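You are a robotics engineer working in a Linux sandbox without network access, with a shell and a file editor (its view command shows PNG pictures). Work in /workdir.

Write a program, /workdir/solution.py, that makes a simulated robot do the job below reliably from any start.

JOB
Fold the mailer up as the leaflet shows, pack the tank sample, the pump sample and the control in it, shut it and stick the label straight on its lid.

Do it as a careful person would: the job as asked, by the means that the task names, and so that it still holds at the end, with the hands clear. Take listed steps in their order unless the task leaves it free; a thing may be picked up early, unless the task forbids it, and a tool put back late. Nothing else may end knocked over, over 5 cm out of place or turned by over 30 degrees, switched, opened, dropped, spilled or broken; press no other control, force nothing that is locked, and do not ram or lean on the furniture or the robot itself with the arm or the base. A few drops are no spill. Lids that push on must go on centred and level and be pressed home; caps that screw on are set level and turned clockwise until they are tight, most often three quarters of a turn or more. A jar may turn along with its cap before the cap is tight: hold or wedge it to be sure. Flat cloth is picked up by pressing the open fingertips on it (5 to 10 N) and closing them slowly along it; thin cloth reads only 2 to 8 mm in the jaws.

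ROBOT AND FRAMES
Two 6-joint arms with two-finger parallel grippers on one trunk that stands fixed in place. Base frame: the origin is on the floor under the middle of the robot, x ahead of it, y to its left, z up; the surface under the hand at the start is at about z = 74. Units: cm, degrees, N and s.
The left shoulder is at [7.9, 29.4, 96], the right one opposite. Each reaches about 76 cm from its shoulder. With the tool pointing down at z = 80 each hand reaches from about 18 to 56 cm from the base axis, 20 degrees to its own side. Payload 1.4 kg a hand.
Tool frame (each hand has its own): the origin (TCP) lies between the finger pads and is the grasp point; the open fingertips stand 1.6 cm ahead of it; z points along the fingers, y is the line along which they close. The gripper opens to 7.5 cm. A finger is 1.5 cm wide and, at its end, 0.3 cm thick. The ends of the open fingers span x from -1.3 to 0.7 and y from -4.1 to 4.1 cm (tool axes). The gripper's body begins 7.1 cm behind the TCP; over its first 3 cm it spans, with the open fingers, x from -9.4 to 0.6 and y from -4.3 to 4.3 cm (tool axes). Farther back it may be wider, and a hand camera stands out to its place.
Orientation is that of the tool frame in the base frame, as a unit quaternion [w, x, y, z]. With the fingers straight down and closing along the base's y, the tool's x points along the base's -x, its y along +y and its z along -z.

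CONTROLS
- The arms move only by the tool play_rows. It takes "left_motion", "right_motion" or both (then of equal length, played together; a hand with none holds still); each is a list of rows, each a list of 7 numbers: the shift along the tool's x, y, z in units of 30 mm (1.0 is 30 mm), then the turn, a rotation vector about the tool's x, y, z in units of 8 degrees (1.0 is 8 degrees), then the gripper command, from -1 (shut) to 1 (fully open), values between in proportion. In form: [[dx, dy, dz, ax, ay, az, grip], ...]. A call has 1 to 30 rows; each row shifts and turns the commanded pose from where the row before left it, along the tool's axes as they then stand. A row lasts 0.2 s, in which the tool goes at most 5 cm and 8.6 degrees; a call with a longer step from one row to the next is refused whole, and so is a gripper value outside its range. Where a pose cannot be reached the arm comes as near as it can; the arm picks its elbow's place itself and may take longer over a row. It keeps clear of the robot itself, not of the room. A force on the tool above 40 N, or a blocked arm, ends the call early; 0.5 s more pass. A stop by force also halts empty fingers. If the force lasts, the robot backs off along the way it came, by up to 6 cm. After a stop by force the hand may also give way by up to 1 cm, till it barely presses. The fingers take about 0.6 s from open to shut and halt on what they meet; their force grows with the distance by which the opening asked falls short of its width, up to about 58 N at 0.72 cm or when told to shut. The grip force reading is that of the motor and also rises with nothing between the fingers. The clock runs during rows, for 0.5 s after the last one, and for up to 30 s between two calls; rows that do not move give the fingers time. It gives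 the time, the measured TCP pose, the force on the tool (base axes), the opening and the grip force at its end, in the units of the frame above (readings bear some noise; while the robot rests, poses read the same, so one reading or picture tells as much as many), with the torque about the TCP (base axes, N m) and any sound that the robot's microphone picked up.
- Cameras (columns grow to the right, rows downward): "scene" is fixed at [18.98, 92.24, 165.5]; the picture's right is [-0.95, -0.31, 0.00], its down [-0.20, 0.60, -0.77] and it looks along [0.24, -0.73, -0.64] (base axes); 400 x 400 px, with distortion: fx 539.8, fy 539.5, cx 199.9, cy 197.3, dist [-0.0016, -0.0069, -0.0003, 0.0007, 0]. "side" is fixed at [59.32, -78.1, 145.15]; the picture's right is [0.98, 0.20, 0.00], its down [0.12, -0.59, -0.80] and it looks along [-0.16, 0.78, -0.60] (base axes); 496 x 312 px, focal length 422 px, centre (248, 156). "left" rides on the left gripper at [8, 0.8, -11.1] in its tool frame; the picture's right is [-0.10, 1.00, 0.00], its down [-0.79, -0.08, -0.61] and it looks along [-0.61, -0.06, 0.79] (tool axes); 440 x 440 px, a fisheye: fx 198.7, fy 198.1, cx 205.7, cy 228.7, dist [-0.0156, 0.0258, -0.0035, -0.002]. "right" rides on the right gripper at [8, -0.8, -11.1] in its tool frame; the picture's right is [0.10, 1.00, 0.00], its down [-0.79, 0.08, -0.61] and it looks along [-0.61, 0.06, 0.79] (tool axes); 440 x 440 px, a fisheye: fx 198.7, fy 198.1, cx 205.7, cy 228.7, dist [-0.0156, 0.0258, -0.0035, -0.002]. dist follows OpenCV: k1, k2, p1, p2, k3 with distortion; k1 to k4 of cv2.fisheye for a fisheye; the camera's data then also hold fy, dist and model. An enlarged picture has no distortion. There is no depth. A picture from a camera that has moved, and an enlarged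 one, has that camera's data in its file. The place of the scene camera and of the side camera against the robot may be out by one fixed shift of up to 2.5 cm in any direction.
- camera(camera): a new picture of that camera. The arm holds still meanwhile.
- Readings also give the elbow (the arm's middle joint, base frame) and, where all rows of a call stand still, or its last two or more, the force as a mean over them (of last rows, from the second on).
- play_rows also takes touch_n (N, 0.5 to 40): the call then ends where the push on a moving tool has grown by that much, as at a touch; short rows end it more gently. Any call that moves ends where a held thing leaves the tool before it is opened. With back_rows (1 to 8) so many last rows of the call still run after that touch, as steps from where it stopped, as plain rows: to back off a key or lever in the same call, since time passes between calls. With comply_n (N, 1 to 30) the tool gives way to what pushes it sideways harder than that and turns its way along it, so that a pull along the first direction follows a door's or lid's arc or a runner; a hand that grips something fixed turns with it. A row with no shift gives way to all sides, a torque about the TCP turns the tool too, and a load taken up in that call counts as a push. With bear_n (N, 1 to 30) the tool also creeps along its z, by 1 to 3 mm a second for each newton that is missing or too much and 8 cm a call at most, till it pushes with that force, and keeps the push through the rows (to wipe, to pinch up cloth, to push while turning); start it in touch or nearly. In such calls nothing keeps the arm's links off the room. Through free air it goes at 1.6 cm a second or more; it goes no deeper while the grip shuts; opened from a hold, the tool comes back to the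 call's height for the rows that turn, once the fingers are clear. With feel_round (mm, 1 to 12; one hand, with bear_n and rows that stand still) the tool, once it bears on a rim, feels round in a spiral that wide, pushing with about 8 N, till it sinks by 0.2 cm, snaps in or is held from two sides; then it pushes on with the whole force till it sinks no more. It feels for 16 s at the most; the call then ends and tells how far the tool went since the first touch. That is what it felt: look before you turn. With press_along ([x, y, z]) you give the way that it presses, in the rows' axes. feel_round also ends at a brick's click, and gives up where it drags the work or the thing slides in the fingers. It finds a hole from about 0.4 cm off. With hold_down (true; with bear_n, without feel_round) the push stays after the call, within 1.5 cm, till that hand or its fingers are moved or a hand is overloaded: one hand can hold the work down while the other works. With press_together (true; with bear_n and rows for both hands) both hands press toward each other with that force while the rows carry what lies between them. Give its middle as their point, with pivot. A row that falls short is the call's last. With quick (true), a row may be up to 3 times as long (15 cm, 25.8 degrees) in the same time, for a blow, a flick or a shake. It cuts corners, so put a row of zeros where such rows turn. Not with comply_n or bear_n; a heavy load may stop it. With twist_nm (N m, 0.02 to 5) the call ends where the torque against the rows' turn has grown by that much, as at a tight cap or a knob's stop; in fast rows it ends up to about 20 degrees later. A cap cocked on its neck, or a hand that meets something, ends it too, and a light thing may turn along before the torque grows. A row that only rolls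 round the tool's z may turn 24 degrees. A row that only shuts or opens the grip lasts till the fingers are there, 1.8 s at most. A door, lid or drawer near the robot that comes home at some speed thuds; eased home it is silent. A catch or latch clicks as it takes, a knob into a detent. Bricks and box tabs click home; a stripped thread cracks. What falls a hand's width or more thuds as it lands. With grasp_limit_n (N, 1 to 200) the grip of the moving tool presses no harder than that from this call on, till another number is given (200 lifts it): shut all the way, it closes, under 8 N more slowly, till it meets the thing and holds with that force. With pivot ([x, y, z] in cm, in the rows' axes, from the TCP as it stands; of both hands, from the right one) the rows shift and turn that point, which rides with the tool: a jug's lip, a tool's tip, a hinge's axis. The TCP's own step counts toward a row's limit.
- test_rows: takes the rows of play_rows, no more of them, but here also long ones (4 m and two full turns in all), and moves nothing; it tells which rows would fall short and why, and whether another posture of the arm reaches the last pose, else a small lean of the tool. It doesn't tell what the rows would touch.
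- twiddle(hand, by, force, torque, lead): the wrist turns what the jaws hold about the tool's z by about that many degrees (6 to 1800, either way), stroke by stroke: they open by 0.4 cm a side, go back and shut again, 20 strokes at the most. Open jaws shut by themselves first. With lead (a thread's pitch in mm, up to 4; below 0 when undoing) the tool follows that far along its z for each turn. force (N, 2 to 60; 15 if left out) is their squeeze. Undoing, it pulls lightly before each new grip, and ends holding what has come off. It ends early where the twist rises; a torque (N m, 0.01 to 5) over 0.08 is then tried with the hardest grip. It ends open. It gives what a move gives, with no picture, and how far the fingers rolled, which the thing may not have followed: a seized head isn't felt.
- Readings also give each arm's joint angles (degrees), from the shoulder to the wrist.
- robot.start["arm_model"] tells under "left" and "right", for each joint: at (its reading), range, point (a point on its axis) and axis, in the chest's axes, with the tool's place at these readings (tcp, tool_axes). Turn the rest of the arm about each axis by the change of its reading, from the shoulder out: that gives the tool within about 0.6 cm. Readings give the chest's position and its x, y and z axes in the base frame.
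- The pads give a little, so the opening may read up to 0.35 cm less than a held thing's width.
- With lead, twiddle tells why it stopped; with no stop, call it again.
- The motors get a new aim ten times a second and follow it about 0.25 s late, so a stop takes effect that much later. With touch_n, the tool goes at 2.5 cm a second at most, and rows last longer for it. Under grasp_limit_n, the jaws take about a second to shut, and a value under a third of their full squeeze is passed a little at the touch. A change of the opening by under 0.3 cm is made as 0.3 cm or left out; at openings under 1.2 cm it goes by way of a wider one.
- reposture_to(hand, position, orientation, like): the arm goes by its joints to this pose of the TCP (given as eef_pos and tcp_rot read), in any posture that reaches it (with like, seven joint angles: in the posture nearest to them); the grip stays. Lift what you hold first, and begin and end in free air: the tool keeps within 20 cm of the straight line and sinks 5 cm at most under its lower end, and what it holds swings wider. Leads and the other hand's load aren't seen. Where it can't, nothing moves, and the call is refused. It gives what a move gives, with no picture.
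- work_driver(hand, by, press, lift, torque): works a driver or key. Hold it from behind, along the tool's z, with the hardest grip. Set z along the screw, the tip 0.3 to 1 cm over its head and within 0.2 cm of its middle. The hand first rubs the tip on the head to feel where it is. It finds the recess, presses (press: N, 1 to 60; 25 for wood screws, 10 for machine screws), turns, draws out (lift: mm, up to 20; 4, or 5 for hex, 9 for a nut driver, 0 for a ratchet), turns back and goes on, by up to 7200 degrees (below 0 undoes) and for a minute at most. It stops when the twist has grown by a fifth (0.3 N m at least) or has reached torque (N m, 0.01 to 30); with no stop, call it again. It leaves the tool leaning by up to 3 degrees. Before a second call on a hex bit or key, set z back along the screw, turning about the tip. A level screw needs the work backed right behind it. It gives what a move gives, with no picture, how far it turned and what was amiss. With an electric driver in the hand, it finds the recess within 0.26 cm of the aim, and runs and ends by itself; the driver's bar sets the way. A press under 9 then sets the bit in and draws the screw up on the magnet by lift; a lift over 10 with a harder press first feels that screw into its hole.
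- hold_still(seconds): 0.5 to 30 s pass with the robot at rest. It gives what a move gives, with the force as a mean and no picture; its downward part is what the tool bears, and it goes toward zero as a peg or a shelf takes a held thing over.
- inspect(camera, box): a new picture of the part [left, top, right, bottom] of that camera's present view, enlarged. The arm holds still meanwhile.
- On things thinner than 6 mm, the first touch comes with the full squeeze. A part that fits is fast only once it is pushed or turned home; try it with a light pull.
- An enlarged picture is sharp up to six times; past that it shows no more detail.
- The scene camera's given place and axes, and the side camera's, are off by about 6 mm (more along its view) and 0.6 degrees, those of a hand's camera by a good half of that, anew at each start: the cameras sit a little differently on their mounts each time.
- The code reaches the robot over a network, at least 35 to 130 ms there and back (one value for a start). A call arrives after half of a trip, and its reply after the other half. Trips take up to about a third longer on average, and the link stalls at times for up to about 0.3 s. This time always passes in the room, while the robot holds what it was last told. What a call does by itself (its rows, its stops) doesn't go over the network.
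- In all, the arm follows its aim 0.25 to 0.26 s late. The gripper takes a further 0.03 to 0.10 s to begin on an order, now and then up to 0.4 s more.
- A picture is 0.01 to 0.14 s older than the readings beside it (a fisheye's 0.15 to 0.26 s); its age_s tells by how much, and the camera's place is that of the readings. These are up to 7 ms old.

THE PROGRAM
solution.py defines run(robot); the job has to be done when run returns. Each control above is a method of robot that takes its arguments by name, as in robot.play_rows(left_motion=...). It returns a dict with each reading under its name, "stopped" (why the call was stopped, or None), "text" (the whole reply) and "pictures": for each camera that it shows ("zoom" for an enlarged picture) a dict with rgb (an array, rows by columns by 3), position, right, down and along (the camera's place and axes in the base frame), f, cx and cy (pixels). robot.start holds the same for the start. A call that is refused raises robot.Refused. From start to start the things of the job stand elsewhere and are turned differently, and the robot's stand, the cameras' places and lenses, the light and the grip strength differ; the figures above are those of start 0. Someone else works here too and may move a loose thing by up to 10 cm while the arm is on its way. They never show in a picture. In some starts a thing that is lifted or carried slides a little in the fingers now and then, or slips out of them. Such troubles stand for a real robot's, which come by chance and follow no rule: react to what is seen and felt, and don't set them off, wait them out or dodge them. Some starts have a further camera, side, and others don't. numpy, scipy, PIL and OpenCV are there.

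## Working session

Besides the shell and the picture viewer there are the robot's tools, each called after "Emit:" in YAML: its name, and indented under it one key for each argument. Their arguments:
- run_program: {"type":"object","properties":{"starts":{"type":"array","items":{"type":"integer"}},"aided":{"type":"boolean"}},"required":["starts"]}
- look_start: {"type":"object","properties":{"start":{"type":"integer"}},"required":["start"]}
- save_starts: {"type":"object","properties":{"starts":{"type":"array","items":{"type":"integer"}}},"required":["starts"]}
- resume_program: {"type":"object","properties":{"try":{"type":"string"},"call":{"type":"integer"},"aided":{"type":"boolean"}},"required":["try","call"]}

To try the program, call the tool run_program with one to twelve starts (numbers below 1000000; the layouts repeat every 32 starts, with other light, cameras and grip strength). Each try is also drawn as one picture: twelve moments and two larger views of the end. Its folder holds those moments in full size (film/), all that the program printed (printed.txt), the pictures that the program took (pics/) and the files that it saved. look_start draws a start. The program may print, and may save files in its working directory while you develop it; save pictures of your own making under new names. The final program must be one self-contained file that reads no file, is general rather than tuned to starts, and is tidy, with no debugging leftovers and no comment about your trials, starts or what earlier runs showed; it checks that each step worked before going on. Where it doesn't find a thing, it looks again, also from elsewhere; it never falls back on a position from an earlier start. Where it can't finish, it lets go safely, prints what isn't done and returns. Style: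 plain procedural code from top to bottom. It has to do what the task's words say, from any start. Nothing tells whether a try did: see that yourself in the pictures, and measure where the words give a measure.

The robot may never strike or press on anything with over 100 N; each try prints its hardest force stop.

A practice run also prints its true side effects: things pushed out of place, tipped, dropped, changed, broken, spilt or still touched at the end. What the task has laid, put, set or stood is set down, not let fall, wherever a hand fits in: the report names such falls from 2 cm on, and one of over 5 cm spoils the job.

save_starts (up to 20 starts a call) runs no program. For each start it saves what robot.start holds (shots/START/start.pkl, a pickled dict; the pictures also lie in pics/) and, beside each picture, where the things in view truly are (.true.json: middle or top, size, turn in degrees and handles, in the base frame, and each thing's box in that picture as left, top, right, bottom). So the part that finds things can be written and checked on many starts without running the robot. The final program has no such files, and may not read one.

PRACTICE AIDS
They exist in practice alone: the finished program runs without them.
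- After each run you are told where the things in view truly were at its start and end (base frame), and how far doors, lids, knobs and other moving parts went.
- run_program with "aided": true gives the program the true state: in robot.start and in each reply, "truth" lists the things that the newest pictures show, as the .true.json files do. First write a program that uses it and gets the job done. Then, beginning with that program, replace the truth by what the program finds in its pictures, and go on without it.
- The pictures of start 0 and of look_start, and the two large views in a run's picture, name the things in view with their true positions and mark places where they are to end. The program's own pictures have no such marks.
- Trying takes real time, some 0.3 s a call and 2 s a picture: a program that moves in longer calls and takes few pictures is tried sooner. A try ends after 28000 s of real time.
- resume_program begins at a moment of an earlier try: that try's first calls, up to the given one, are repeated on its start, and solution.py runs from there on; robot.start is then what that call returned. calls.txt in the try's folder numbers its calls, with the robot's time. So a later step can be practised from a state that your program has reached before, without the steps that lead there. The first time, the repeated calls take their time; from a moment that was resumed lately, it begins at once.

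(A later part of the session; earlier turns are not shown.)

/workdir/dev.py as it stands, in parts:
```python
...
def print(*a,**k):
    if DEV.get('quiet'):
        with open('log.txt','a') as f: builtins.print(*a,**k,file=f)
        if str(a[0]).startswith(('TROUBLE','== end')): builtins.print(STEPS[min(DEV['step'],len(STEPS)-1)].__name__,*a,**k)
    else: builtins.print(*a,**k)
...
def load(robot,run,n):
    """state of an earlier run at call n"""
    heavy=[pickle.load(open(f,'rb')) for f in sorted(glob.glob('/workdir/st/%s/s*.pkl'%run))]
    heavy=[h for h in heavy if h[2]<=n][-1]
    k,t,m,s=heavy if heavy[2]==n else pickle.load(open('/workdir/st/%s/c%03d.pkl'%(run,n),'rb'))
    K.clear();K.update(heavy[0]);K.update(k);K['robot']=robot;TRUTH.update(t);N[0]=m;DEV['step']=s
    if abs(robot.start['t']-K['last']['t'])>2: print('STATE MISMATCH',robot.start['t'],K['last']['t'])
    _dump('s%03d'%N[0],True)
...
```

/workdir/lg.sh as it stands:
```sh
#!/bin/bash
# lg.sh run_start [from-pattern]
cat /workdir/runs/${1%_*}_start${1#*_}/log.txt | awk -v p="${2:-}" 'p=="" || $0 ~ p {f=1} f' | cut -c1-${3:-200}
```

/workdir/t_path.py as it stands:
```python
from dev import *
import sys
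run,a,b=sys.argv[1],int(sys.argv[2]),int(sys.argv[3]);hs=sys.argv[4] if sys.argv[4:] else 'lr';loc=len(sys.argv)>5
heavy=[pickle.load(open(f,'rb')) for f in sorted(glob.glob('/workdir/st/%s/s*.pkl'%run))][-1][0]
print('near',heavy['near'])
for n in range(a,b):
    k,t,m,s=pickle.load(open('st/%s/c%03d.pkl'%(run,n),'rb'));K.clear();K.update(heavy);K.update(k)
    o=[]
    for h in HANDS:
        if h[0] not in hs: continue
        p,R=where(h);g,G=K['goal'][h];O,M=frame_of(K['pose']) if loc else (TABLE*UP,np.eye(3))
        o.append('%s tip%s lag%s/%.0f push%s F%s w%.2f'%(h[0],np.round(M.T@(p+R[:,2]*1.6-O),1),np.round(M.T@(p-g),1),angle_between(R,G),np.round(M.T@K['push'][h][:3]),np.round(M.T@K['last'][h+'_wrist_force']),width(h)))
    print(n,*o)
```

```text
truly, at the start (base frame, cm): mailer middle [48.1, -8.4, 74.1], turned 123.0 degrees; tank sample middle [59.7, 16.2, 75.7], turned 165.0 degrees; mailer inside top [47.8, -8.6, 74.3], turned 123.0 degrees; pump sample middle [60.9, 5.4, 75.7], turned -95.0 degrees; control middle [39.8, 19.8, 75.7], turned 122.0 degrees; label middle [58.6, -42.9, 81.5], turned -63.0 degrees; mailer right inner wall middle [38.2, 6.8, 74.1], turned to -0.0 degrees (shut 90.0, open 0.0); mailer right wall top middle [39.9, 4.1, 74.1], turned to -0.0 degrees (shut 90.0, open 0.0); mailer right outer wall middle [41.7, 1.4, 74.1], turned to -0.0 degrees (shut 90.0, open 0.0); mailer right back ear middle [35.6, -3.7, 74.1], turned to 0.0 degrees (shut 90.0, open 0.0); mailer tuck flap middle [28.5, -21.3, 74.1], turned to -0.0 degrees (shut 90.0, open 0.0); mailer right front ear middle [48.8, 4.9, 74.1], turned to -0.0 degrees (shut 90.0, open 0.0); mailer lid middle [34.8, -17.1, 74.1], turned to -0.0 degrees (shut 90.0, open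 0.0); mailer right lid wing middle [29.4, -8.9, 74.1], turned to 0.0 degrees (shut 90.0, open 0.0); mailer back wall middle [41.4, -12.8, 74.1], turned to -0.0 degrees (shut 90.0, open 0.0); mailer left lid wing middle [40.2, -25.3, 74.1], turned to 0.0 degrees (shut 90.0, open 0.0)
truly, at the end (base frame, cm): mailer middle [37.8, -2.5, 74.1], turned -95.0 degrees; tank sample middle [36.9, -7.9, 76.0], turned 101.0 degrees; mailer inside top [38.2, -2.5, 74.3], turned -95.0 degrees; pump sample middle [37.2, -2.6, 76.0], turned -161.0 degrees; control middle [37.7, 2.4, 76.0], turned 114.0 degrees; label middle [36.5, -4.3, 79.9], turned -92.0 degrees; red lead middle [43.4, 51.0, 74.2]; white lead middle [43.4, 39.0, 74.2]
truly, parts that move: mailer right inner wall turns from 90 (shut) to 0 (open) degrees: -0 at the start, -0.1 to 111.7 on the way, 96.3 at the end; mailer right wall top turns from 90 (shut) to 0 (open) degrees: -0 at the start, -0.1 to 93 on the way, 83 at the end; mailer right outer wall turns from 90 (shut) to 0 (open) degrees: -0 at the start, -0.3 to 90.4 on the way, 89.6 at the end; mailer right back ear turns from 90 (shut) to 0 (open) degrees: 0 at the start, 0 to 137.1 on the way, 89.5 at the end; mailer tuck flap turns from 90 (shut) to 0 (open) degrees: -0 at the start, -5.5 to 115.9 on the way, 88.3 at the end; mailer right front ear turns from 90 (shut) to 0 (open) degrees: -0 at the start, -49.8 to 144.3 on the way, 89.4 at the end; mailer lid turns from 90 (shut) to 0 (open) degrees: -0 at the start, -2.4 to 91.5 on the way, 91.2 at the end; mailer right lid wing turns from 90 (shut) to 0 (open) degrees: 0 at the start, -0.7 to 153.7 on the way, 89.9 at the end
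lift_front_wall TROUBLE 172 drag_blank the left and the right hand was stopped (stopped in row 16 (left hand): the arm was blocked (hand on something
shut_lid TROUBLE 693 shut_lid the lid does not stay shut
shut_lid TROUBLE 735 shut_lid the lid does not stay shut
stick_label == end call 835 t=1406 wall=4052

start 207: the program ran to its end; ended at 1179 s after 735 calls; force stops 0; side effects: none; picture: runs/124_start207/film.png
truly, at the start (base frame, cm): mailer middle [45.7, 1.8, 74.1], turned 137.0 degrees; tank sample middle [70.4, 19.6, 75.7], turned -100.0 degrees; mailer inside top [45.4, 1.6, 74.3], turned 137.0 degrees; pump sample middle [58.9, 23.3, 75.7], turned -12.0 degrees; control middle [49.0, 36.1, 75.7], turned 74.0 degrees; label middle [43.2, -32.4, 81.5], turned -83.0 degrees; mailer lid middle [34.7, -9.8, 74.1], turned to -0.0 degrees (shut 90.0, open 0.0); mailer tuck flap middle [29.6, -15.2, 74.1], turned to -0.0 degrees (shut 90.0, open 0.0); mailer right lid wing middle [27.6, -3.1, 74.1], turned to 0.0 degrees (shut 90.0, open 0.0); mailer back wall middle [40.1, -4.0, 74.1], turned to -0.0 degrees (shut 90.0, open 0.0); mailer left lid wing middle [41.9, -16.5, 74.1], turned to 0.0 degrees (shut 90.0, open 0.0); mailer right back ear middle [32.4, 3.5, 74.1], turned to 0.0 degrees (shut 90.0, open 0.0); mailer left back ear middle [48.1, -11.3, 74.1], turned to 0.0 degrees (shut 90.0, open 0.0); white lead middle [43.4, 49.0, 74.2]; mailer right outer wall middle [37.1, 9.9, 74.1], turned to -0.0 degrees (shut 90.0, open 0.0); red lead middle [43.4, 61.0, 74.2]
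truly, at the end (base frame, cm): mailer middle [41.0, -1.4, 74.1], turned -91.0 degrees; tank sample middle [40.3, -6.0, 76.0], turned 177.0 degrees; mailer inside top [41.4, -1.4, 74.3], turned -91.0 degrees; pump sample middle [40.6, -1.2, 76.0], turned -88.0 degrees; control middle [41.3, 3.2, 76.0], turned 0.0 degrees; label middle [41.2, -3.4, 79.9], turned -91.0 degrees; white lead middle [43.4, 49.0, 74.2]; red lead middle [43.4, 61.0, 74.2]
truly, parts that move: mailer lid turns from 90 (shut) to 0 (open) degrees: -0 at the start, -2.6 to 91.5 on the way, 91.5 at the end; mailer tuck flap turns from 90 (shut) to 0 (open) degrees: -0 at the start, -2.7 to 115.8 on the way, 88 at the end; mailer right lid wing turns from 90 (shut) to 0 (open) degrees: 0 at the start, 0 to 151.2 on the way, 89 at the end; mailer back wall turns from 90 (shut) to 0 (open) degrees: -0 at the start, -2.4 to 129.5 on the way, 91.1 at the end; mailer left lid wing turns from 90 (shut) to 0 (open) degrees: 0 at the start, -2.6 to 172 on the way, 103.2 at the end; mailer right back ear turns from 90 (shut) to 0 (open) degrees: 0 at the start, 0 to 144.1 on the way, 89.5 at the end; mailer left back ear turns from 90 (shut) to 0 (open) degrees: 0 at the start, -4.8 to 142.6 on the way, 89.5 at the end; mailer right outer wall turns from 90 (shut) to 0 (open) degrees: -0 at the start, -0.1 to 90.5 on the way, 89.5 at the end
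lift_front_wall TROUBLE 98 drag_blank the left and the right hand was stopped (stopped in row 15 (left hand): the arm was blocked (hand on something
stick_label == end call 735 t=1179 wall=3801

start 203: the program ran to its end; ended at 864 s after 535 calls; force stops 0; side effects: none; picture: runs/124_start203/film.png
truly, at the start (base frame, cm): mailer middle [44.0, -2.6, 74.1], turned -81.0 degrees; tank sample middle [68.1, 35.1, 75.7], turned -63.0 degrees; mailer inside top [44.4, -2.6, 74.3], turned -81.0 degrees; pump sample middle [50.9, 20.4, 75.7], turned 133.0 degrees; control middle [62.7, 18.6, 75.7], turned 92.0 degrees; label middle [63.8, -25.4, 81.5], turned -85.0 degrees; mailer front wall middle [36.1, -3.8, 74.1], turned to 0.0 degrees (shut 90.0, open 0.0); mailer right front ear middle [37.8, -14.4, 74.1], turned to -0.0 degrees (shut 90.0, open 0.0); mailer right outer wall middle [45.7, -14.3, 74.1], turned to -0.0 degrees (shut 90.0, open 0.0); mailer left front ear middle [34.6, 6.8, 74.1], turned to -0.0 degrees (shut 90.0, open 0.0); mailer right wall top middle [46.2, -17.5, 74.1], turned to -0.0 degrees (shut 90.0, open 0.0); mailer right inner wall middle [46.7, -20.6, 74.1], turned to -0.0 degrees (shut 90.0, open 0.0); mailer left outer wall middle [42.2, 9.0, 74.1], turned to -0.0 degrees (shut 90.0, open 0.0); mailer back wall middle [52.0, -1.4, 74.1], turned to -0.0 degrees (shut 90.0, open 0.0); mailer right back ear middle [53.4, -12.1, 74.1], turned to 0.0 degrees (shut 90.0, open 0.0); mailer left wall top middle [41.8, 12.2, 74.1], turned to -0.0 degrees (shut 90.0, open 0.0)
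truly, at the end (base frame, cm): mailer middle [41.9, 0.2, 74.1], turned -88.0 degrees; tank sample middle [41.5, -4.4, 76.0], turned -139.0 degrees; mailer inside top [42.3, 0.2, 74.3], turned -88.0 degrees; pump sample middle [40.9, 0.3, 76.0], turned 58.0 degrees; control middle [41.0, 4.9, 76.0], turned 17.0 degrees; label middle [42.3, -1.5, 79.9], turned -88.0 degrees; white lead middle [48.4, 49.0, 74.2]; red lead middle [48.4, 61.0, 74.2]
truly, parts that move: mailer front wall turns from 90 (shut) to 0 (open) degrees: 0 at the start, 0 to 153.9 on the way, 89.3 at the end; mailer right front ear turns from 90 (shut) to 0 (open) degrees: -0 at the start, -48.3 to 147.9 on the way, 89.4 at the end; mailer right outer wall turns from 90 (shut) to 0 (open) degrees: -0 at the start, -0 to 90.4 on the way, 89.5 at the end; mailer left front ear turns from 90 (shut) to 0 (open) degrees: -0 at the start, -48.3 to 148 on the way, 89.4 at the end; mailer right wall top turns from 90 (shut) to 0 (open) degrees: -0 at the start, -0 to 98.3 on the way, 91.6 at the end; mailer right inner wall turns from 90 (shut) to 0 (open) degrees: -0 at the start, -0 to 99.1 on the way, 87.7 at the end; mailer left outer wall turns from 90 (shut) to 0 (open) degrees: -0 at the start, -0 to 90.4 on the way, 89.5 at the end; mailer back wall turns from 90 (shut) to 0 (open) degrees: -0 at the start, -2.1 to 129.8 on the way, 91.1 at the end
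stick_label == end call 535 t=864 wall=3076

start 204: the program ran to its end; ended at 993 s after 660 calls; force stops 2, the hardest at 40 N; side effects: none; picture: runs/124_start204/film.png
truly, at the start (base frame, cm): mailer middle [43.2, 3.9, 74.1], turned -119.0 degrees; tank sample middle [53.4, 36.7, 75.7], turned -76.0 degrees; mailer inside top [43.6, 3.7, 74.3], turned -119.0 degrees; pump sample middle [57.9, 16.2, 75.7], turned 32.0 degrees; control middle [48.7, 30.4, 75.7], turned 35.0 degrees; label middle [57.9, -33.4, 81.5], turned -64.0 degrees; mailer right front ear middle [31.1, -1.6, 74.1], turned to -0.0 degrees (shut 90.0, open 0.0); mailer right wall top middle [35.9, -9.2, 74.1], turned to -0.0 degrees (shut 90.0, open 0.0); red lead middle [38.4, 61.0, 74.2]; mailer right outer wall middle [37.5, -6.4, 74.1], turned to -0.0 degrees (shut 90.0, open 0.0); mailer right inner wall middle [34.4, -11.9, 74.1], turned to -0.0 degrees (shut 90.0, open 0.0); white lead middle [38.4, 49.0, 74.2]; mailer front wall middle [36.2, 7.8, 74.1], turned to 0.0 degrees (shut 90.0, open 0.0); mailer right back ear middle [44.9, -9.3, 74.1], turned to 0.0 degrees (shut 90.0, open 0.0); red plug middle [50.4, 58.8, 74.6], turned -90.0 degrees; white plug middle [50.4, 51.2, 74.6], turned -90.0 degrees
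truly, at the end (base frame, cm): mailer middle [41.9, -1.4, 74.1], turned -89.0 degrees; tank sample middle [41.8, -6.3, 76.0], turned -152.0 degrees; mailer inside top [42.3, -1.4, 74.3], turned -89.0 degrees; pump sample middle [41.2, -1.4, 76.0], turned -69.0 degrees; control middle [41.5, 3.2, 76.0], turned -41.0 degrees; label middle [42.1, -3.4, 79.9], turned -90.0 degrees; white lead middle [38.4, 49.0, 74.2]; red lead middle [38.4, 61.0, 74.2]; white plug middle [50.4, 46.8, 74.6], turned -90.0 degrees; mailer left wall top middle [41.8, 7.1, 80.0], turned to 89.6 degrees (shut 90.0, open 0.0); mailer left outer wall middle [41.8, 7.4, 77.1], turned to 89.5 degrees (shut 90.0, open 0.0); mailer left inner wall middle [41.8, 6.7, 77.1], turned to 89.6 degrees (shut 90.0, open 0.0); mailer left lid wing middle [41.9, 5.8, 77.7], turned to 103.2 degrees (shut 90.0, open 0.0)
truly, parts that move: mailer right front ear turns from 90 (shut) to 0 (open) degrees: -0 at the start, -29.1 to 146.3 on the way, 89.5 at the end; mailer right wall top turns from 90 (shut) to 0 (open) degrees: -0 at the start, -0.1 to 87.1 on the way, 77.3 at the end; mailer right outer wall turns from 90 (shut) to 0 (open) degrees: -0 at the start, -0 to 90.5 on the way, 89.7 at the end; mailer right inner wall turns from 90 (shut) to 0 (open) degrees: -0 at the start, -0.1 to 116.2 on the way, 101.9 at the end; mailer front wall turns from 90 (shut) to 0 (open) degrees: 0 at the start, 0 to 149 on the way, 89.3 at the end; mailer right back ear turns from 90 (shut) to 0 (open) degrees: 0 at the start, 0 to 143.2 on the way, 89.4 at the end; mailer left front ear turns from 90 (shut) to 0 (open) degrees: -0 at the start, -29.1 to 146.3 on the way, 89.4 at the end; mailer left inner wall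 turns from 90 (shut) to 0 (open) degrees: -0 at the start, -0.1 to 100 on the way, 89.6 at the end
lift_front_wall TROUBLE 123 pry_front_wall the left hand was stopped (stopped in row 10 (left hand): the force on the tool passed its limit at 40 N (the 
lift_front_wall TROUBLE 179 pry_front_wall the left hand was stopped (stopped in row 12 (left hand): the force on the tool passed its limit at 40 N (the 
fold_right_side TROUBLE 295 fold_right_side the right side wall did not click home
pack_jars TROUBLE 450 pack_jars the left hand was stopped (stopped in row 8 (left hand): the held thing left the tool; the commanded pose is n
stick_label == end call 660 t=993 wall=3289

start 197: the program ran to its end; ended at 940 s after 597 calls; force stops 0; side effects: none; picture: runs/124_start197/film.png
truly, at the start (base frame, cm): mailer middle [35.8, 17.1, 74.1], turned -102.0 degrees; tank sample middle [57.0, 31.7, 75.7], turned -164.0 degrees; mailer inside top [36.2, 17.1, 74.3], turned -102.0 degrees; pump sample middle [53.2, 43.6, 75.7], turned 166.0 degrees; control middle [50.4, 32.3, 75.7], turned -49.0 degrees; label middle [56.4, -17.3, 81.5], turned -91.0 degrees; mailer right inner wall middle [31.9, -0.6, 74.1], turned to -0.0 degrees (shut 90.0, open 0.0); mailer right wall top middle [32.5, 2.5, 74.1], turned to -0.0 degrees (shut 90.0, open 0.0); mailer right front ear middle [25.7, 8.4, 74.1], turned to -0.0 degrees (shut 90.0, open 0.0); mailer right outer wall middle [33.2, 5.7, 74.1], turned to -0.0 degrees (shut 90.0, open 0.0); mailer left front ear middle [30.4, 29.3, 74.1], turned to -0.0 degrees (shut 90.0, open 0.0); mailer front wall middle [27.9, 18.9, 74.1], turned to 0.0 degrees (shut 90.0, open 0.0); mailer right back ear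 middle [41.2, 5.0, 74.1], turned to 0.0 degrees (shut 90.0, open 0.0); mailer left outer wall middle [38.3, 28.6, 74.1], turned to -0.0 degrees (shut 90.0, open 0.0); mailer left wall top middle [39.0, 31.8, 74.1], turned to -0.0 degrees (shut 90.0, open 0.0); mailer left inner wall middle [39.7, 34.9, 74.1], turned to -0.0 degrees (shut 90.0, open 0.0)
truly, at the end (base frame, cm): mailer middle [37.8, -3.4, 74.1], turned -98.0 degrees; tank sample middle [36.4, -8.6, 76.0], turned 111.0 degrees; mailer inside top [38.2, -3.5, 74.3], turned -98.0 degrees; pump sample middle [37.0, -3.1, 76.0], turned 76.0 degrees; control middle [38.4, 1.5, 76.0], turned -138.0 degrees; label middle [56.4, -17.3, 81.5], turned -91.0 degrees; mailer right lid wing middle [37.1, -11.1, 82.6], turned to 88.5 degrees (shut 90.0, open 0.0); mailer right wall top middle [36.7, -11.9, 80.0], turned to 84.1 degrees (shut 90.0, open 0.0); mailer right front ear middle [33.8, -11.5, 76.9], turned to 89.4 degrees (shut 90.0, open 0.0); mailer right outer wall middle [36.6, -12.2, 77.1], turned to 89.5 degrees (shut 90.0, open 0.0); white lead middle [38.4, 59.0, 74.2]; mailer right inner wall middle [36.7, -11.5, 77.2], turned to 95.2 degrees (shut 90.0, open 0.0); mailer right back ear middle [39.5, -12.2, 76.9], turned to 89.4 degrees (shut 90.0, open 0.0); mailer tuck flap middle [34.3, -2.9, 87.0], turned to 68.9 degrees (shut 90.0, open 0.0); red lead middle [38.4, 71.0, 74.2]; mailer lid middle [39.8, -3.7, 83.8], turned to 38.1 degrees (shut 90.0, open 0.0)
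truly, parts that move: mailer right inner wall turns from 90 (shut) to 0 (open) degrees: -0 at the start, -0 to 108.7 on the way, 95.2 at the end; mailer right wall top turns from 90 (shut) to 0 (open) degrees: -0 at the start, -0.1 to 92.5 on the way, 84.1 at the end; mailer right front ear turns from 90 (shut) to 0 (open) degrees: -0 at the start, -10.9 to 143.9 on the way, 89.4 at the end; mailer right outer wall turns from 90 (shut) to 0 (open) degrees: -0 at the start, -0 to 90.5 on the way, 89.5 at the end; mailer left front ear turns from 90 (shut) to 0 (open) degrees: -0 at the start, -10.9 to 146.7 on the way, 89.4 at the end; mailer front wall turns from 90 (shut) to 0 (open) degrees: 0 at the start, 0 to 141.7 on the way, 89.3 at the end; mailer right back ear turns from 90 (shut) to 0 (open) degrees: 0 at the start, 0 to 125.1 on the way, 89.4 at the end; mailer left outer wall turns from 90 (shut) to 0 (open) degrees: -0 at the start, -0 to 90.4 on the way, 89.5 at the end
shut_lid TROUBLE 454 shut_lid the lid does not stay shut
shut_lid TROUBLE 498 shut_lid the lid does not stay shut
shut_lid TROUBLE 540 shut_lid the lid does not stay shut
shut_lid TROUBLE 584 shut_lid the lid does not stay shut

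start 219: the program ran to its end; ended at 922 s after 583 calls; force stops 2, the hardest at 40 N; side effects: none; picture: runs/124_start219/film.png
truly, at the start (base frame, cm): mailer middle [44.8, -5.5, 74.1], turned -36.0 degrees; tank sample middle [53.3, 24.6, 75.7], turned -141.0 degrees; mailer inside top [45.0, -5.2, 74.3], turned -36.0 degrees; pump sample middle [35.6, 17.8, 75.7], turned 147.0 degrees; control middle [27.3, 28.3, 75.7], turned 97.0 degrees; label middle [33.6, -24.3, 81.5], turned -105.0 degrees; mailer left front ear middle [31.4, -5.6, 74.1], turned to -0.0 degrees (shut 90.0, open 0.0); mailer front wall middle [40.1, -12.0, 74.1], turned to 0.0 degrees (shut 90.0, open 0.0); mailer left outer wall middle [35.2, 1.4, 74.1], turned to -0.0 degrees (shut 90.0, open 0.0); mailer left wall top middle [32.6, 3.3, 74.1], turned to -0.0 degrees (shut 90.0, open 0.0); mailer left inner wall middle [30.1, 5.1, 74.1], turned to -0.0 degrees (shut 90.0, open 0.0); label feeder middle [37.8, -25.4, 77.7], turned -105.0 degrees; mailer left back ear middle [40.7, 7.2, 74.1], turned to 0.0 degrees (shut 90.0, open 0.0); mailer back wall middle [49.5, 1.0, 74.1], turned to -0.0 degrees (shut 90.0, open 0.0); mailer right front ear middle [48.8, -18.2, 74.1], turned to -0.0 degrees (shut 90.0, open 0.0); mailer left lid wing middle [46.2, 13.2, 74.1], turned to 0.0 degrees (shut 90.0, open 0.0)
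truly, at the end (base frame, cm): mailer middle [39.5, -1.6, 74.1], turned -93.0 degrees; tank sample middle [38.4, -5.7, 76.0], turned 143.0 degrees; mailer inside top [39.9, -1.6, 74.3], turned -93.0 degrees; pump sample middle [38.7, -1.3, 76.0], turned 65.0 degrees; control middle [39.3, 2.9, 76.0], turned -63.0 degrees; label middle [39.5, -3.5, 79.9], turned -93.0 degrees; label feeder middle [37.8, -25.4, 77.7], turned -105.0 degrees; mailer right wall top middle [39.1, -10.1, 79.9], turned to 92.4 degrees (shut 90.0, open 0.0); mailer right front ear middle [36.1, -9.9, 76.9], turned to 89.4 degrees (shut 90.0, open 0.0); mailer right outer wall middle [39.0, -10.4, 77.1], turned to 89.5 degrees (shut 90.0, open 0.0); mailer right inner wall middle [39.1, -9.7, 77.1], turned to 86.9 degrees (shut 90.0, open 0.0); mailer right lid wing middle [39.2, -9.3, 77.6], turned to 88.9 degrees (shut 90.0, open 0.0); white lead middle [33.4, 54.0, 74.2]; mailer right back ear middle [41.9, -10.2, 76.9], turned to 89.4 degrees (shut 90.0, open 0.0); red lead middle [33.4, 66.0, 74.2]; mailer front wall middle [34.4, -1.3, 77.0], turned to 89.3 degrees (shut 90.0, open 0.0)
truly, parts that move: mailer left front ear turns from 90 (shut) to 0 (open) degrees: -0 at the start, -45.8 to 145.3 on the way, 89.4 at the end; mailer front wall turns from 90 (shut) to 0 (open) degrees: 0 at the start, 0 to 153.5 on the way, 89.3 at the end; mailer left outer wall turns from 90 (shut) to 0 (open) degrees: -0 at the start, -0 to 90.4 on the way, 89.6 at the end; mailer left wall top turns from 90 (shut) to 0 (open) degrees: -0 at the start, -0.1 to 98.5 on the way, 83.3 at the end; mailer left inner wall turns from 90 (shut) to 0 (open) degrees: -0 at the start, -0.1 to 99.7 on the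 way, 95.9 at the end; mailer left back ear turns from 90 (shut) to 0 (open) degrees: 0 at the start, -5.4 to 140.5 on the way, 89.5 at the end; mailer back wall turns from 90 (shut) to 0 (open) degrees: -0 at the start, -2.9 to 127.7 on the way, 91.1 at the end; mailer right front ear turns from 90 (shut) to 0 (open) degrees: -0 at the start, -45.8 to 144.5 on the way, 89.4 at the end
lift_front_wall TROUBLE 77 drag_blank the left and the right hand was stopped (stopped in row 12 (right hand): the force on the tool passed its limi
lift_front_wall TROUBLE 131 pry_front_wall the left hand was stopped (stopped in row 12 (left hand): the force on the tool passed its limit at 40 N (the 
stick_label == end call 583 t=922 wall=3157
```

```bash
cd /workdir; ./lg.sh 124_197 '== 11' 200 | head -24; cat > t_seat.py <<'E'
import pickle,glob,re,numpy as np
for d in sorted(glob.glob('runs/12[34]_start*')):
    run=d[5:].replace('start','');log=open(d+'/log.txt').read();m=re.search(r'== 10 \w+ call (\d+)',log)
    if not m: continue
    k,t,n,s=pickle.load(open('st/%s/s%03d.pkl'%(run,int(m[1])),'rb'));M=t['mailer'];a=np.radians(M['yaw']);A=np.array([[np.cos(a),-np.sin(a)],[np.sin(a),np.cos(a)]])
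    print(run,*[np.round((np.array(t[j]['centre'][:2])-M['centre'][:2])@A,1).tolist()+[M['n']-t[j]['n']] for j in ('tank sample','pump sample','control')],log.count('not stay shut'))
E
python3 t_seat.py
```

```text
== 11 shut_lid call 383 t=621 wall=2194
   #387 [39.5 -1.2 -91] err [0.4 -0.2 1.9]   ~bk=90(89) ~lid=-1(1) Rwing=89
   #412 [39.7 -2 -91] err [0.2 0.1 0.2]   tuck=29(35) Lwing=172
   #416 [39.7 -2 -92] err [0 0.1 1]   lid=24(29) tuck=29(29)
   #430 [39.8 -2.1 -92] err [0 0.1 -0.6]   lid=27(31) tuck=111 Lwing=103
   #454 [39.1 -2.3 -96] err [0.1 0.1 0.6] q89/73  lid=37(38) tuck=69(76) Lwing=103(95)
TROUBLE 454 shut_lid the lid does not stay shut
   ! 457 left hand out of reach, approached as far as the arm can: row 2 (row 2: joint 4 at its end (1 is at the shoulder); short by 1.1 cm and 0.0 degrees)
   ! 459 left hand out of reach, approached as far as the arm can: row 1 (row 1: joint 4 at its end (1 is at the shoulder); short by 2.1 cm and 0.0 degrees)
   #469 [39.1 -2.3 -96] err [0.2 0.1 0.5] q91/63  lid=37(38) tuck=69(76) ~Lwing=103(95)
   #498 [38.6 -2.5 -98] err [0.1 0.1 0.3] q85/74  lid=38(38) tuck=69(76) Lwing=103(95)
TROUBLE 498 shut_lid the lid does not stay shut
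   ! 501 left hand out of reach, approached as far as the arm can: row 2 (row 2: joint 4 at its end (1 is at the shoulder); short by 3.8 cm and 0.0 degrees)
   ! 503 left hand out of reach, approached as far as the arm can: row 1 (row 1: joint 4 at its end (1 is at the shoulder); short by 1.1 cm and 1.0 degrees)
   #512 [38.6 -2.5 -98] err [0.2 0 0] q90/63  lid=38(39) tuck=69(76) ~Lwing=103(95)
   #540 [38.2 -3 -99] err [0.1 0.1 1.2]   lid=38(38) tuck=69(76) Lwing=103(95)
TROUBLE 540 shut_lid the lid does not stay shut
   ! 543 left hand out of reach, approached as far as the arm can: row 1 (row 1: joint 4 at its end (1 is at the shoulder); short by 1.8 cm and 0.0 degrees)
   ! 545 left hand out of reach, approached as far as the arm can: row 1 (row 1: joint 4 at its end (1 is at the shoulder); short by 1.0 cm and 0.0 degrees)
   #554 [38.2 -3 -99] err [0.2 0 0.1] q91/65  lid=38(40) tuck=69(76) ~Lwing=103(95)
   ! 571 stopped in row 2 (right hand): the held thing left the tool; the commanded pose is now the measured one
   #584 [37.8 -3.4 -98] err [0.2 0 1]   lid=38(38) tuck=69(76) Lwing=103(95)
TROUBLE 584 shut_lid the lid does not stay shut
   ! 587 left hand out of reach, approached as far as the arm can: row 1 (row 1: joint 4 at its end (1 is at the shoulder); short by 2.1 cm and 0.0 degrees)
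123_163 [4.2, -0.4, 0] [0.0, -0.5, 0] [-4.3, -0.4, 0] 0
123_164 [4.0, -0.7, 0] [0.1, -0.7, 0] [-4.2, -0.9, 0] 0
123_165 [-11.8, 1.8, 0] [-15.7, -3.9, 0] [-12.2, -3.1, 0] 0
123_166 [4.0, -0.8, 0] [-0.1, -0.8, 0] [-4.3, -0.7, 0] 0
123_169 [3.9, -0.4, 0] [-0.3, -0.6, 0] [-4.3, -0.4, 0] 0
123_180 [3.8, -0.6, 0] [-0.4, -0.5, 0] [-4.4, -0.5, 0] 0
123_184 [4.1, -0.6, 0] [-0.1, -0.7, 0] [-4.1, -0.6, 0] 0
123_188 [4.0, -0.5, 0] [-0.4, -0.5, 0] [-4.3, -0.7, 0] 0
124_193 [4.9, -0.7, 0] [0.1, -0.7, 0] [-4.7, -0.7, 0] 0
124_197 [4.5, -0.7, 0] [-0.1, -0.8, 0] [-4.8, -0.4, 0] 4
124_200 [4.6, -0.5, 0] [-0.1, -0.6, 0] [-4.8, -0.8, 0] 2
124_203 [4.4, -0.4, 0] [-0.0, -0.7, 0] [-4.6, -0.6, 0] 0
124_204 [4.6, -0.3, 0] [0.0, -0.7, 0] [-4.5, -0.5, 0] 0
124_207 [4.6, -0.6, 0] [-0.1, -0.6, 0] [-4.3, -0.3, 0] 0
124_209 [4.5, -0.8, 0] [-0.2, -0.8, 0] [-4.7, -0.8, 0] 0
124_217 [4.2, -0.8, 0] [-0.4, -0.7, 0] [-5.2, -0.7, 0] 3
124_218 [4.7, -0.7, 0] [-0.2, -0.7, 0] [-4.6, -0.8, 0] 1
124_219 [4.2, -0.6, 0] [-0.1, -0.7, 0] [-4.3, -0.4, 0] 0
124_221 [4.3, -0.8, 0] [-0.2, -0.9, 0] [-5.0, -0.9, 0] 4
124_222 [4.4, -0.5, 0] [0.1, -0.6, 0] [-4.9, -0.8, 0] 4
```

```bash
cd /workdir; ./lg.sh 124_221 '== 2' 150 | sed -n '1,/== 3/p' | grep -v '^   !' | cut -c1-110; ./lg.sh 124_222 '== 9' 160 | sed -n '1,/== 10/p'
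```

```text
== 2 lift_front_wall call 41 t=65 wall=329
   #45 [39.6 -6.9 -90] err [-0.1 0 0]   ~fr=0(-0)
   #47 control [57.27 9.29] err [-0.07 -0.2]
   #62 [39.6 -6.9 -90] err [-0.1 0 0]  
   #70 [37.7 -3.2 -84] err [0 -0.1 0]   ~fr=0(-0)
   #81 [37.6 -3.3 -84] err [0 0 0.1]   fr=5(4)
   #91 [37.1 -3.4 -84] err [0 0 0.1]   fr=5(5)
TROUBLE 97 pry_front_wall the right hand was stopped (stopped in row 2 (right hand): the force on the tool pas
   #105 [40.9 -2.5 -80] err [0 0 -0.1]   ~fr=4(2)
   #111 [40.9 -2.5 -80] err [0 0 -0.2]  
   #119 [38.5 -2.1 -80] err [-0.1 0 0.1]   ~fr=4(4)
   #130 [38.2 -2.2 -80] err [0 0 -0.1]   fr=6(6)
TROUBLE 136 pry_front_wall the right hand was stopped (stopped in row 2 (right hand): the force on the tool pa
   #144 [41.3 -1.4 -78] err [0 0 0.1]   ~fr=5(3)
   #150 [41.3 -1.4 -78] err [0 0 0]  
   #158 [38.4 -1.7 -81] err [0 0 0.3]   ~fr=5(5)
   #169 [38.3 -1.8 -81] err [0 0 0.5]   fr=9(8)
   #179 [38.5 -1.8 -80] err [0 0 -0.3]   fr=14(13)
   #189 [38.8 -2 -81] err [0 0 0.4]   fr=19(18)
TROUBLE 197 pry_front_wall the right hand was stopped (stopped in row 2 (right hand): the force on the tool pa
   #208 [40.2 -1.5 -82] err [0 0 -0.2]   ~fr=24(23)
   #210 pump sample [46.17 16.75] err [0.03 -0.04]
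TROUBLE 227 pry_front_wall the right hand was stopped (stopped in row 12 (right hand): the force on the tool p
   #235 [41.1 -1.2 -83] err [-0.1 0 0.1]   ~fr=29(29)
   #241 [41.1 -1.2 -83] err [-0.1 0 0]  
   #249 [38.4 -1.6 -81] err [0 -0.1 0]   ~fr=29(29)
   #260 [38.5 -1.8 -81] err [0 0 0.1]   fr=44(44)
   #270 [39.9 -1.5 -82] err [0 0 0]   fr=56(56)
== 3 raise_back_wall call 270 t=429 wall=1163
== 9 pack_jars call 352 t=580 wall=2004
   #356 [41.8 -4.1 -96] err [0.1 0 0.3]   bk=89(88) LfrE=89 LbkE=89 Louter=90 Ltop=86 Linner=93 Lwing=0(0)
   #360 [41.8 -4.1 -96] err [0.1 0 0.2]   bk=89(88)
   #370 [40.6 -2.4 -91] err [0.1 0 0]  
   #377 [40.8 -2.5 -92] err [0.1 0 0.6]   bk=89(88)
   #379 tank sample [46.92 34.45] err [-0.28 0.1]
   #385 [40.8 -2.5 -92] err [0 0.1 0.5]   bk=89(88)
   #394 tank sample [39.19 -6.88] err [0.1 -0.43]
   #398 [40.4 -2.4 -92] err [0 0 1]   bk=89(88)
   #400 pump sample [65.64 40.07] err [-0.16 0.42]
   #406 [40.4 -2.4 -92] err [0 0 1.2]   bk=89(88)
   #415 pump sample [38.85 -2.68] err [0.06 -0.53]
   #419 [40 -2.5 -91] err [0 0.1 0.2]   bk=89(88)
   #421 control [70.76 29.09] err [-0.03 0.53]
   ! 423 stopped in row 1 (left hand): the force on the tool passed its limit at 40 N (the readings are from after the stop); the commanded pose is now the meas
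TROUBLE 425 pack_jars the left hand was stopped (stopped in row 1 (left hand): the force on the tool passed its limit at 40 N (the r
   #432 [40 -2.5 -91] err [0.1 0 0.3]   ~bk=89(88) ~Lwing=0(0)
   #434 control [72.76 26.6] err [0.06 0.25]
TROUBLE 434 pack_jars the control stands where the left hand cannot take it
   #441 [40 -2.5 -91] err [0.1 0 0.3]   ~bk=89(88) ~Lwing=0(0)
   #443 control [72.78 26.64] err [0.09 0.28]
   #449 control [75.38 33.84] err [0.48 0.39]
TROUBLE 449 pack_jars the control stands where the left hand cannot take it
   #456 [40 -2.5 -91] err [0.1 0 0.3]   ~bk=89(88) ~Lwing=0(0)
   #458 control [75.08 33.61] err [0.18 0.16]
   #468 control [55.31 29.66] err [-0.18 0.1]
   #474 [40 -2.5 -91] err [0 0.1 0.3]   bk=89(88)
   #483 control [38.53 2.06] err [-0.06 -0.8]
   #487 [39.8 -2.4 -91] err [0 0 0.6]   bk=89(88)
== 10 fold_right_wing call 487 t=768 wall=2412
```

```bash
cd /workdir; for r in 124_209 124_217 124_218 124_222 124_193 124_200 124_207 124_203 124_204 124_197 124_219; do echo $r $(grep -m1 -o 'p\[[^]]*\]' runs/${r/_/_start}/log.txt) $(./lg.sh $r '== 2' 150 | sed -n '1,/== 3/p' | grep -v '^   !' | sed -E 's/err \[[^]]*\]//; s/q[0-9]+\/[0-9]+//; s/TROUBLE [0-9]+ (\w+) the (\w+).*row ([0-9]+).*/<<\1 \2 r\3>>/; s/#[0-9]+ (tank|pump|control).*/J/; s/#[0-9]+ //; s/\([-0-9]+\)//; s/~?fr=/f/; s/== . \w+ call/@/; s/wall=.*//' | uniq); done | cut -c1-900; python3 t_path.py 124_221 92 101 r loc | cut -c1-120
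```

```text
124_209 p[34.5 -2 -90] @ 41 t=62 [33 -4.3 -74] f0 J [33 -4.3 -74] [34 -1.7 -85] f0 [33.9 -1.7 -85] f5 [33.9 -1.6 -85] f8 [34.1 -1.5 -86] f17 [34.4 -1.4 -86] f23 [34.7 -1.4 -86] f28 [35.1 -1.3 -87] f50 @ 131 t=204
124_217 p[34.5 2 -60] @ 41 t=70 [37 -4.3 -31] f0 J [37 -4.3 -31] [35.4 0.2 -51] f0 [35.4 0.2 -51] f5 [36 0.6 -51] f16 [36.5 1.1 -52] f25 [37.1 1.5 -52] f30 [37.5 2 -53] f60 @ 132 t=239
124_218 p[37.5 -4 -95] @ 41 t=64 [47.8 8.7 -168] f0 [47.8 8.7 -168] [41.9 4 -139] f0 [41.9 4 -139] [37.3 -0.3 -115] f0 [37.3 -0.3 -115] [36.8 -2.9 -103] f0 [36.7 -2.9 -103] f5 [36.7 -2.9 -103] f9 [36.9 -3 -103] f18 [37 -3.1 -103] f25 [37.2 -3.1 -103] f31 [37.7 -3.4 -102] f54 @ 151 t=226
124_222 p[40.75 4 -70] @ 41 t=70 [47.2 8.8 -73] f0 [47.2 8.8 -73] [43.2 4.4 -68] f0 [43.2 4.4 -68] [42.5 4.1 -68] f0 [42.5 4.1 -68] [42.4 4 -68] f0 [42.4 4 -68] [42.3 4 -69] f0 [42.3 4 -69] [42.3 4 -69] f0 [42.2 4 -69] f4 [42.3 4 -69] f7 [42.4 4.2 -69] f17 [42.4 4.3 -69] f24 [42.6 4.4 -70] f32 [42.9 4.7 -70] f57 @ 181 t=271
124_193 p[36.75 -4 -90] @ 41 t=67 [50.8 -9.8 74] f0 J [50.8 -9.8 74] [46.5 -9.8 27] f0 [46.5 -9.8 27] [42.3 -10.9 -7] f0 [42.3 -10.9 -7] [35.7 -10.3 -33] f0 [35.7 -10.3 -33] [34.3 -6.9 -58] f0 [34.3 -6.9 -58] [34.9 -5.1 -78] f0 [34.9 -5.1 -78] f4 [34.8 -5.1 -78] f9 [34.8 -5.1 -78] f19 [35 -5.1 -78] f24 [35.3 -5 -77] f29 [35.4 -5 -76] f60 @ 191 t=315
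124_200 p[36.75 0 -75] @ 41 t=76 [48.1 -8.4 123] f0 J [48.1 -8.4 123] [42.6 -8.5 135] f0 [42.6 -8.5 135] [38.3 -8.8 138] f0 [38.3 -8.8 138] [42.7 -8.5 144] f0 [42.7 -8.5 144] [38.9 -9.2 153] f0 [38.9 -9.2 153] [40.6 -8.1 166] f0 [40.6 -8.1 166] <<drag_blank left r16>> [41.5 1.4 -166] f0 [41.5 1.4 -166] [34.3 4.1 -144] f0 [34.3 4.1 -144] [36.6 2.5 -120] f0 [36.6 2.5 -120] [34.7 -0.4 -90] f0 [34.7 -0.4 -90] [34 -0.5 -89] f0 [34 -0.5 -89] [34.6 -0.3 -84] f0 [34.6 -0.3 -84] [36.3 1.5 -81] f0 [36.3 1.6 -81] f5 [36.4 1.6 -81] f11 [36.8 1.6 -81] f20 [37.2 1.8 -82] f24 [37.6 1.9 -82] f29 [37.9 2 -82] f33 [38.1 2.2 -83] f61 @ 345 t=609
124_207 p[37.25 0 -70] @ 41 t=73 [45.7 1.8 137] f0 [45.7 1.8 137] [42.4 1.4 152] f0 J [42.4 1.4 152] [40.5 3.5 165] f0 [40.5 3.5 165] <<drag_blank left r15>> [42.3 11 -170] f0 [42.3 11 -170] [36.6 8.2 -145] f0 [36.6 8.2 -145] [36.3 3.5 -123] f0 [36.3 3.5 -123] [34.7 0.1 -98] f0 [34.7 0.1 -98] [33.4 -1.3 -93] f0 [33.4 -1.3 -93] [34.6 -1 -88] f0 [34.6 -1 -88] [34.5 -1.1 -87] f0 [34.5 -1.1 -87] [34.4 -1 -87] f0 [34.4 -1 -87] [34.6 -1 -86] f0 [34.6 -1 -86] [37.1 2.4 -81] f0 [37.1 2.4 -81] f5 [36.6 2.4 -81] f5 [36.4 2.4 -81] f8 [36.5 2.5 -81] f17 [36.5 2.6 -81] f24 [36.6 2.8 -82] f58 @ 305 t=511
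124_203 p[41.25 6 -65] @ 41 t=72 [44 -2.6 -81] f0 J [44 -2.6 -81] [42.4 6.7 -71] f0 [42.4 6.7 -71] f5 [42.6 6.9 -71] f16 [42.8 7 -72] f24 [42.8 7.1 -73] f61 @ 118 t=220
124_204 p[37.5 -2 -70] @ 41 t=67 [43.2 3.9 -119] f0 J [43.2 3.9 -119] [39.2 -1.4 -87] f0 [39.2 -1.4 -87] [37.6 -2.8 -78] f0 [37.5 -2.8 -78] f5 [37.5 -2.7 -78] f8 [37.9 -2.6 -78] f17 <<pry_front_wall left r10>> [38 -2.5 -78] f21 [38.5 -2.3 -78] f25 [39 -2.2 -78] f29 [39.4 -2 -78] f32 [39.5 -1.9 -79] f44 <<pry_front_wall left r12>> [41.6 -2.2 -78] f59 @ 187 t=281
124_197 p[34.5 0 -75] @ 41 t=68 [35.8 17.1 -102] f0 [35.8 17.1 -102] [34.1 3.7 -86] f0 [34.1 3.8 -86] f5 [34.4 3.9 -86] f16 [34.6 4 -87] f22 [34.8 4.2 -87] f48 @ 101 t=173
124_219 p[37.5 4 -65] @ 41 t=72 [44.8 -5.5 -36] f0 J [44.8 -5.5 -36] <<drag_blank left r12>> [39.4 2 -54] f0 [39.4 2 -54] [37.5 2.7 -60] f0 [37.5 2.6 -60] f5 [38 3 -60] f18 <<pry_front_wall left r12>> [38.2 3.3 -60] f25 [38.4 3.5 -60] f49 @ 149 t=264
near 24.25
92 r tip[3.1 -7.6 1.7] lag[-0.4 -0.1 0.1]/1 push[0 0 0] F[0 0 2] w7.51
93 r tip[3.3 -7.5 1] lag[-0.2 0 0.1]/0 push[0 0 0] F[0 0 1] w7.51
94 r tip[3.5 -8.3 -0.1] lag[0 -0.8 -0.3]/2 push[0 0 -16] F[-1 -2 18] w7.48
95 r tip[3.6 -7.6 0.2] lag[0 0 0]/0 push[0 0 0] F[-1 1 1] w6.26
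96 r tip[3.5 -7.7 0.2] lag[-0.1 -0.1 0]/1 push[0 0 0] F[0 0 2] w6.58
97 r tip[3.6 -7.6 0.2] lag[0 0 0]/0 push[0 0 0] F[-1 1 0] w6.58
98 r tip[3.6 -7.9 0.4] lag[0 -0.3 0.2]/0 push[0 0 0] F[-2 2 -1] w0.00
99 r tip[3.6 -7.7 0.3] lag[0 -0.2 0.1]/0 push[0 0 0] F[1 0 1] w2.99
100 r tip[3.6 -7.9 8.1] lag[0.1 0 -0.1]/0 push[0 0 0] F[-1 2 -2] w2.99
```

```bash
cd /workdir; python3 t_path.py 124_222 419 450 l | cut -c1-120 | awk 'NR<9 || NR>24'; sed -n '420,426p' runs/124_start222/calls.txt | cut -c1-200
```

```text
near 34.75
419 l tip[40.2 19.2 10.4] lag[0.2 0 -0.1]/0 push[0 0 0] F[1 -1 -1] w7.45
420 l tip[67.1 28.4 7.4] lag[0 -0.2 0.1]/1 push[0 0 0] F[-12 1 1] w7.45
421 l tip[67.1 28.4 7.4] lag[0 -0.2 0.1]/1 push[0 0 0] F[-12 1 1] w7.45
422 l tip[72.8 29.1 4.3] lag[1.1 0 2.7]/3 push[0 0 0] F[4 0 3] w5.54
423 l tip[71.6 27.8 1.3] lag[0 0 0]/0 push[0 0 0] F[-12 1 -2] w0.00
424 l tip[71.1 27.9 0.5] lag[-0.5 0.1 -0.7]/1 push[0 0 0] F[13 0 -3] w0.00
425 l tip[71.5 27.8 1.2] lag[-0.2 0 -0.1]/0 push[0 0 0] F[-11 0 -1] w0.00
442 l tip[69.1 26.7 7.3] lag[0 0 0.4]/0 push[0 0 0] F[2 1 0] w7.49
443 l tip[69.1 26.7 7.3] lag[0 0 0.4]/0 push[0 0 0] F[2 1 0] w7.49
444 l tip[74.6 26.5 3.6] lag[0.7 -0.1 1.8]/3 push[0 0 0] F[-14 1 3] w5.54
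445 l tip[73.8 26.6 1.5] lag[-0.1 0 -0.2]/0 push[0 0 0] F[4 1 -1] w0.00
446 l tip[73.7 26.6 1.2] lag[-0.2 0 -0.5]/0 push[0 0 0] F[9 -1 -2] w5.58
447 l tip[69.2 26.7 6.8] lag[0.1 -0.1 -0.1]/1 push[0 0 0] F[12 -1 -1] w7.49
448 l tip[69.2 26.8 6.5] lag[0 0 -0.4]/1 push[0 0 0] F[8 -1 0] w7.49
449 l tip[69.2 26.8 6.5] lag[0 0 -0.4]/1 push[0 0 0] F[8 -1 0] w7.49
420 662.7 s play_rows
421 663.2 s camera
422 665.1 s play_rows
423 667.4 s play_rows
424 668.2 s reposture_to
425 669.0 s reposture_to
426 669.8 s play_rows
```

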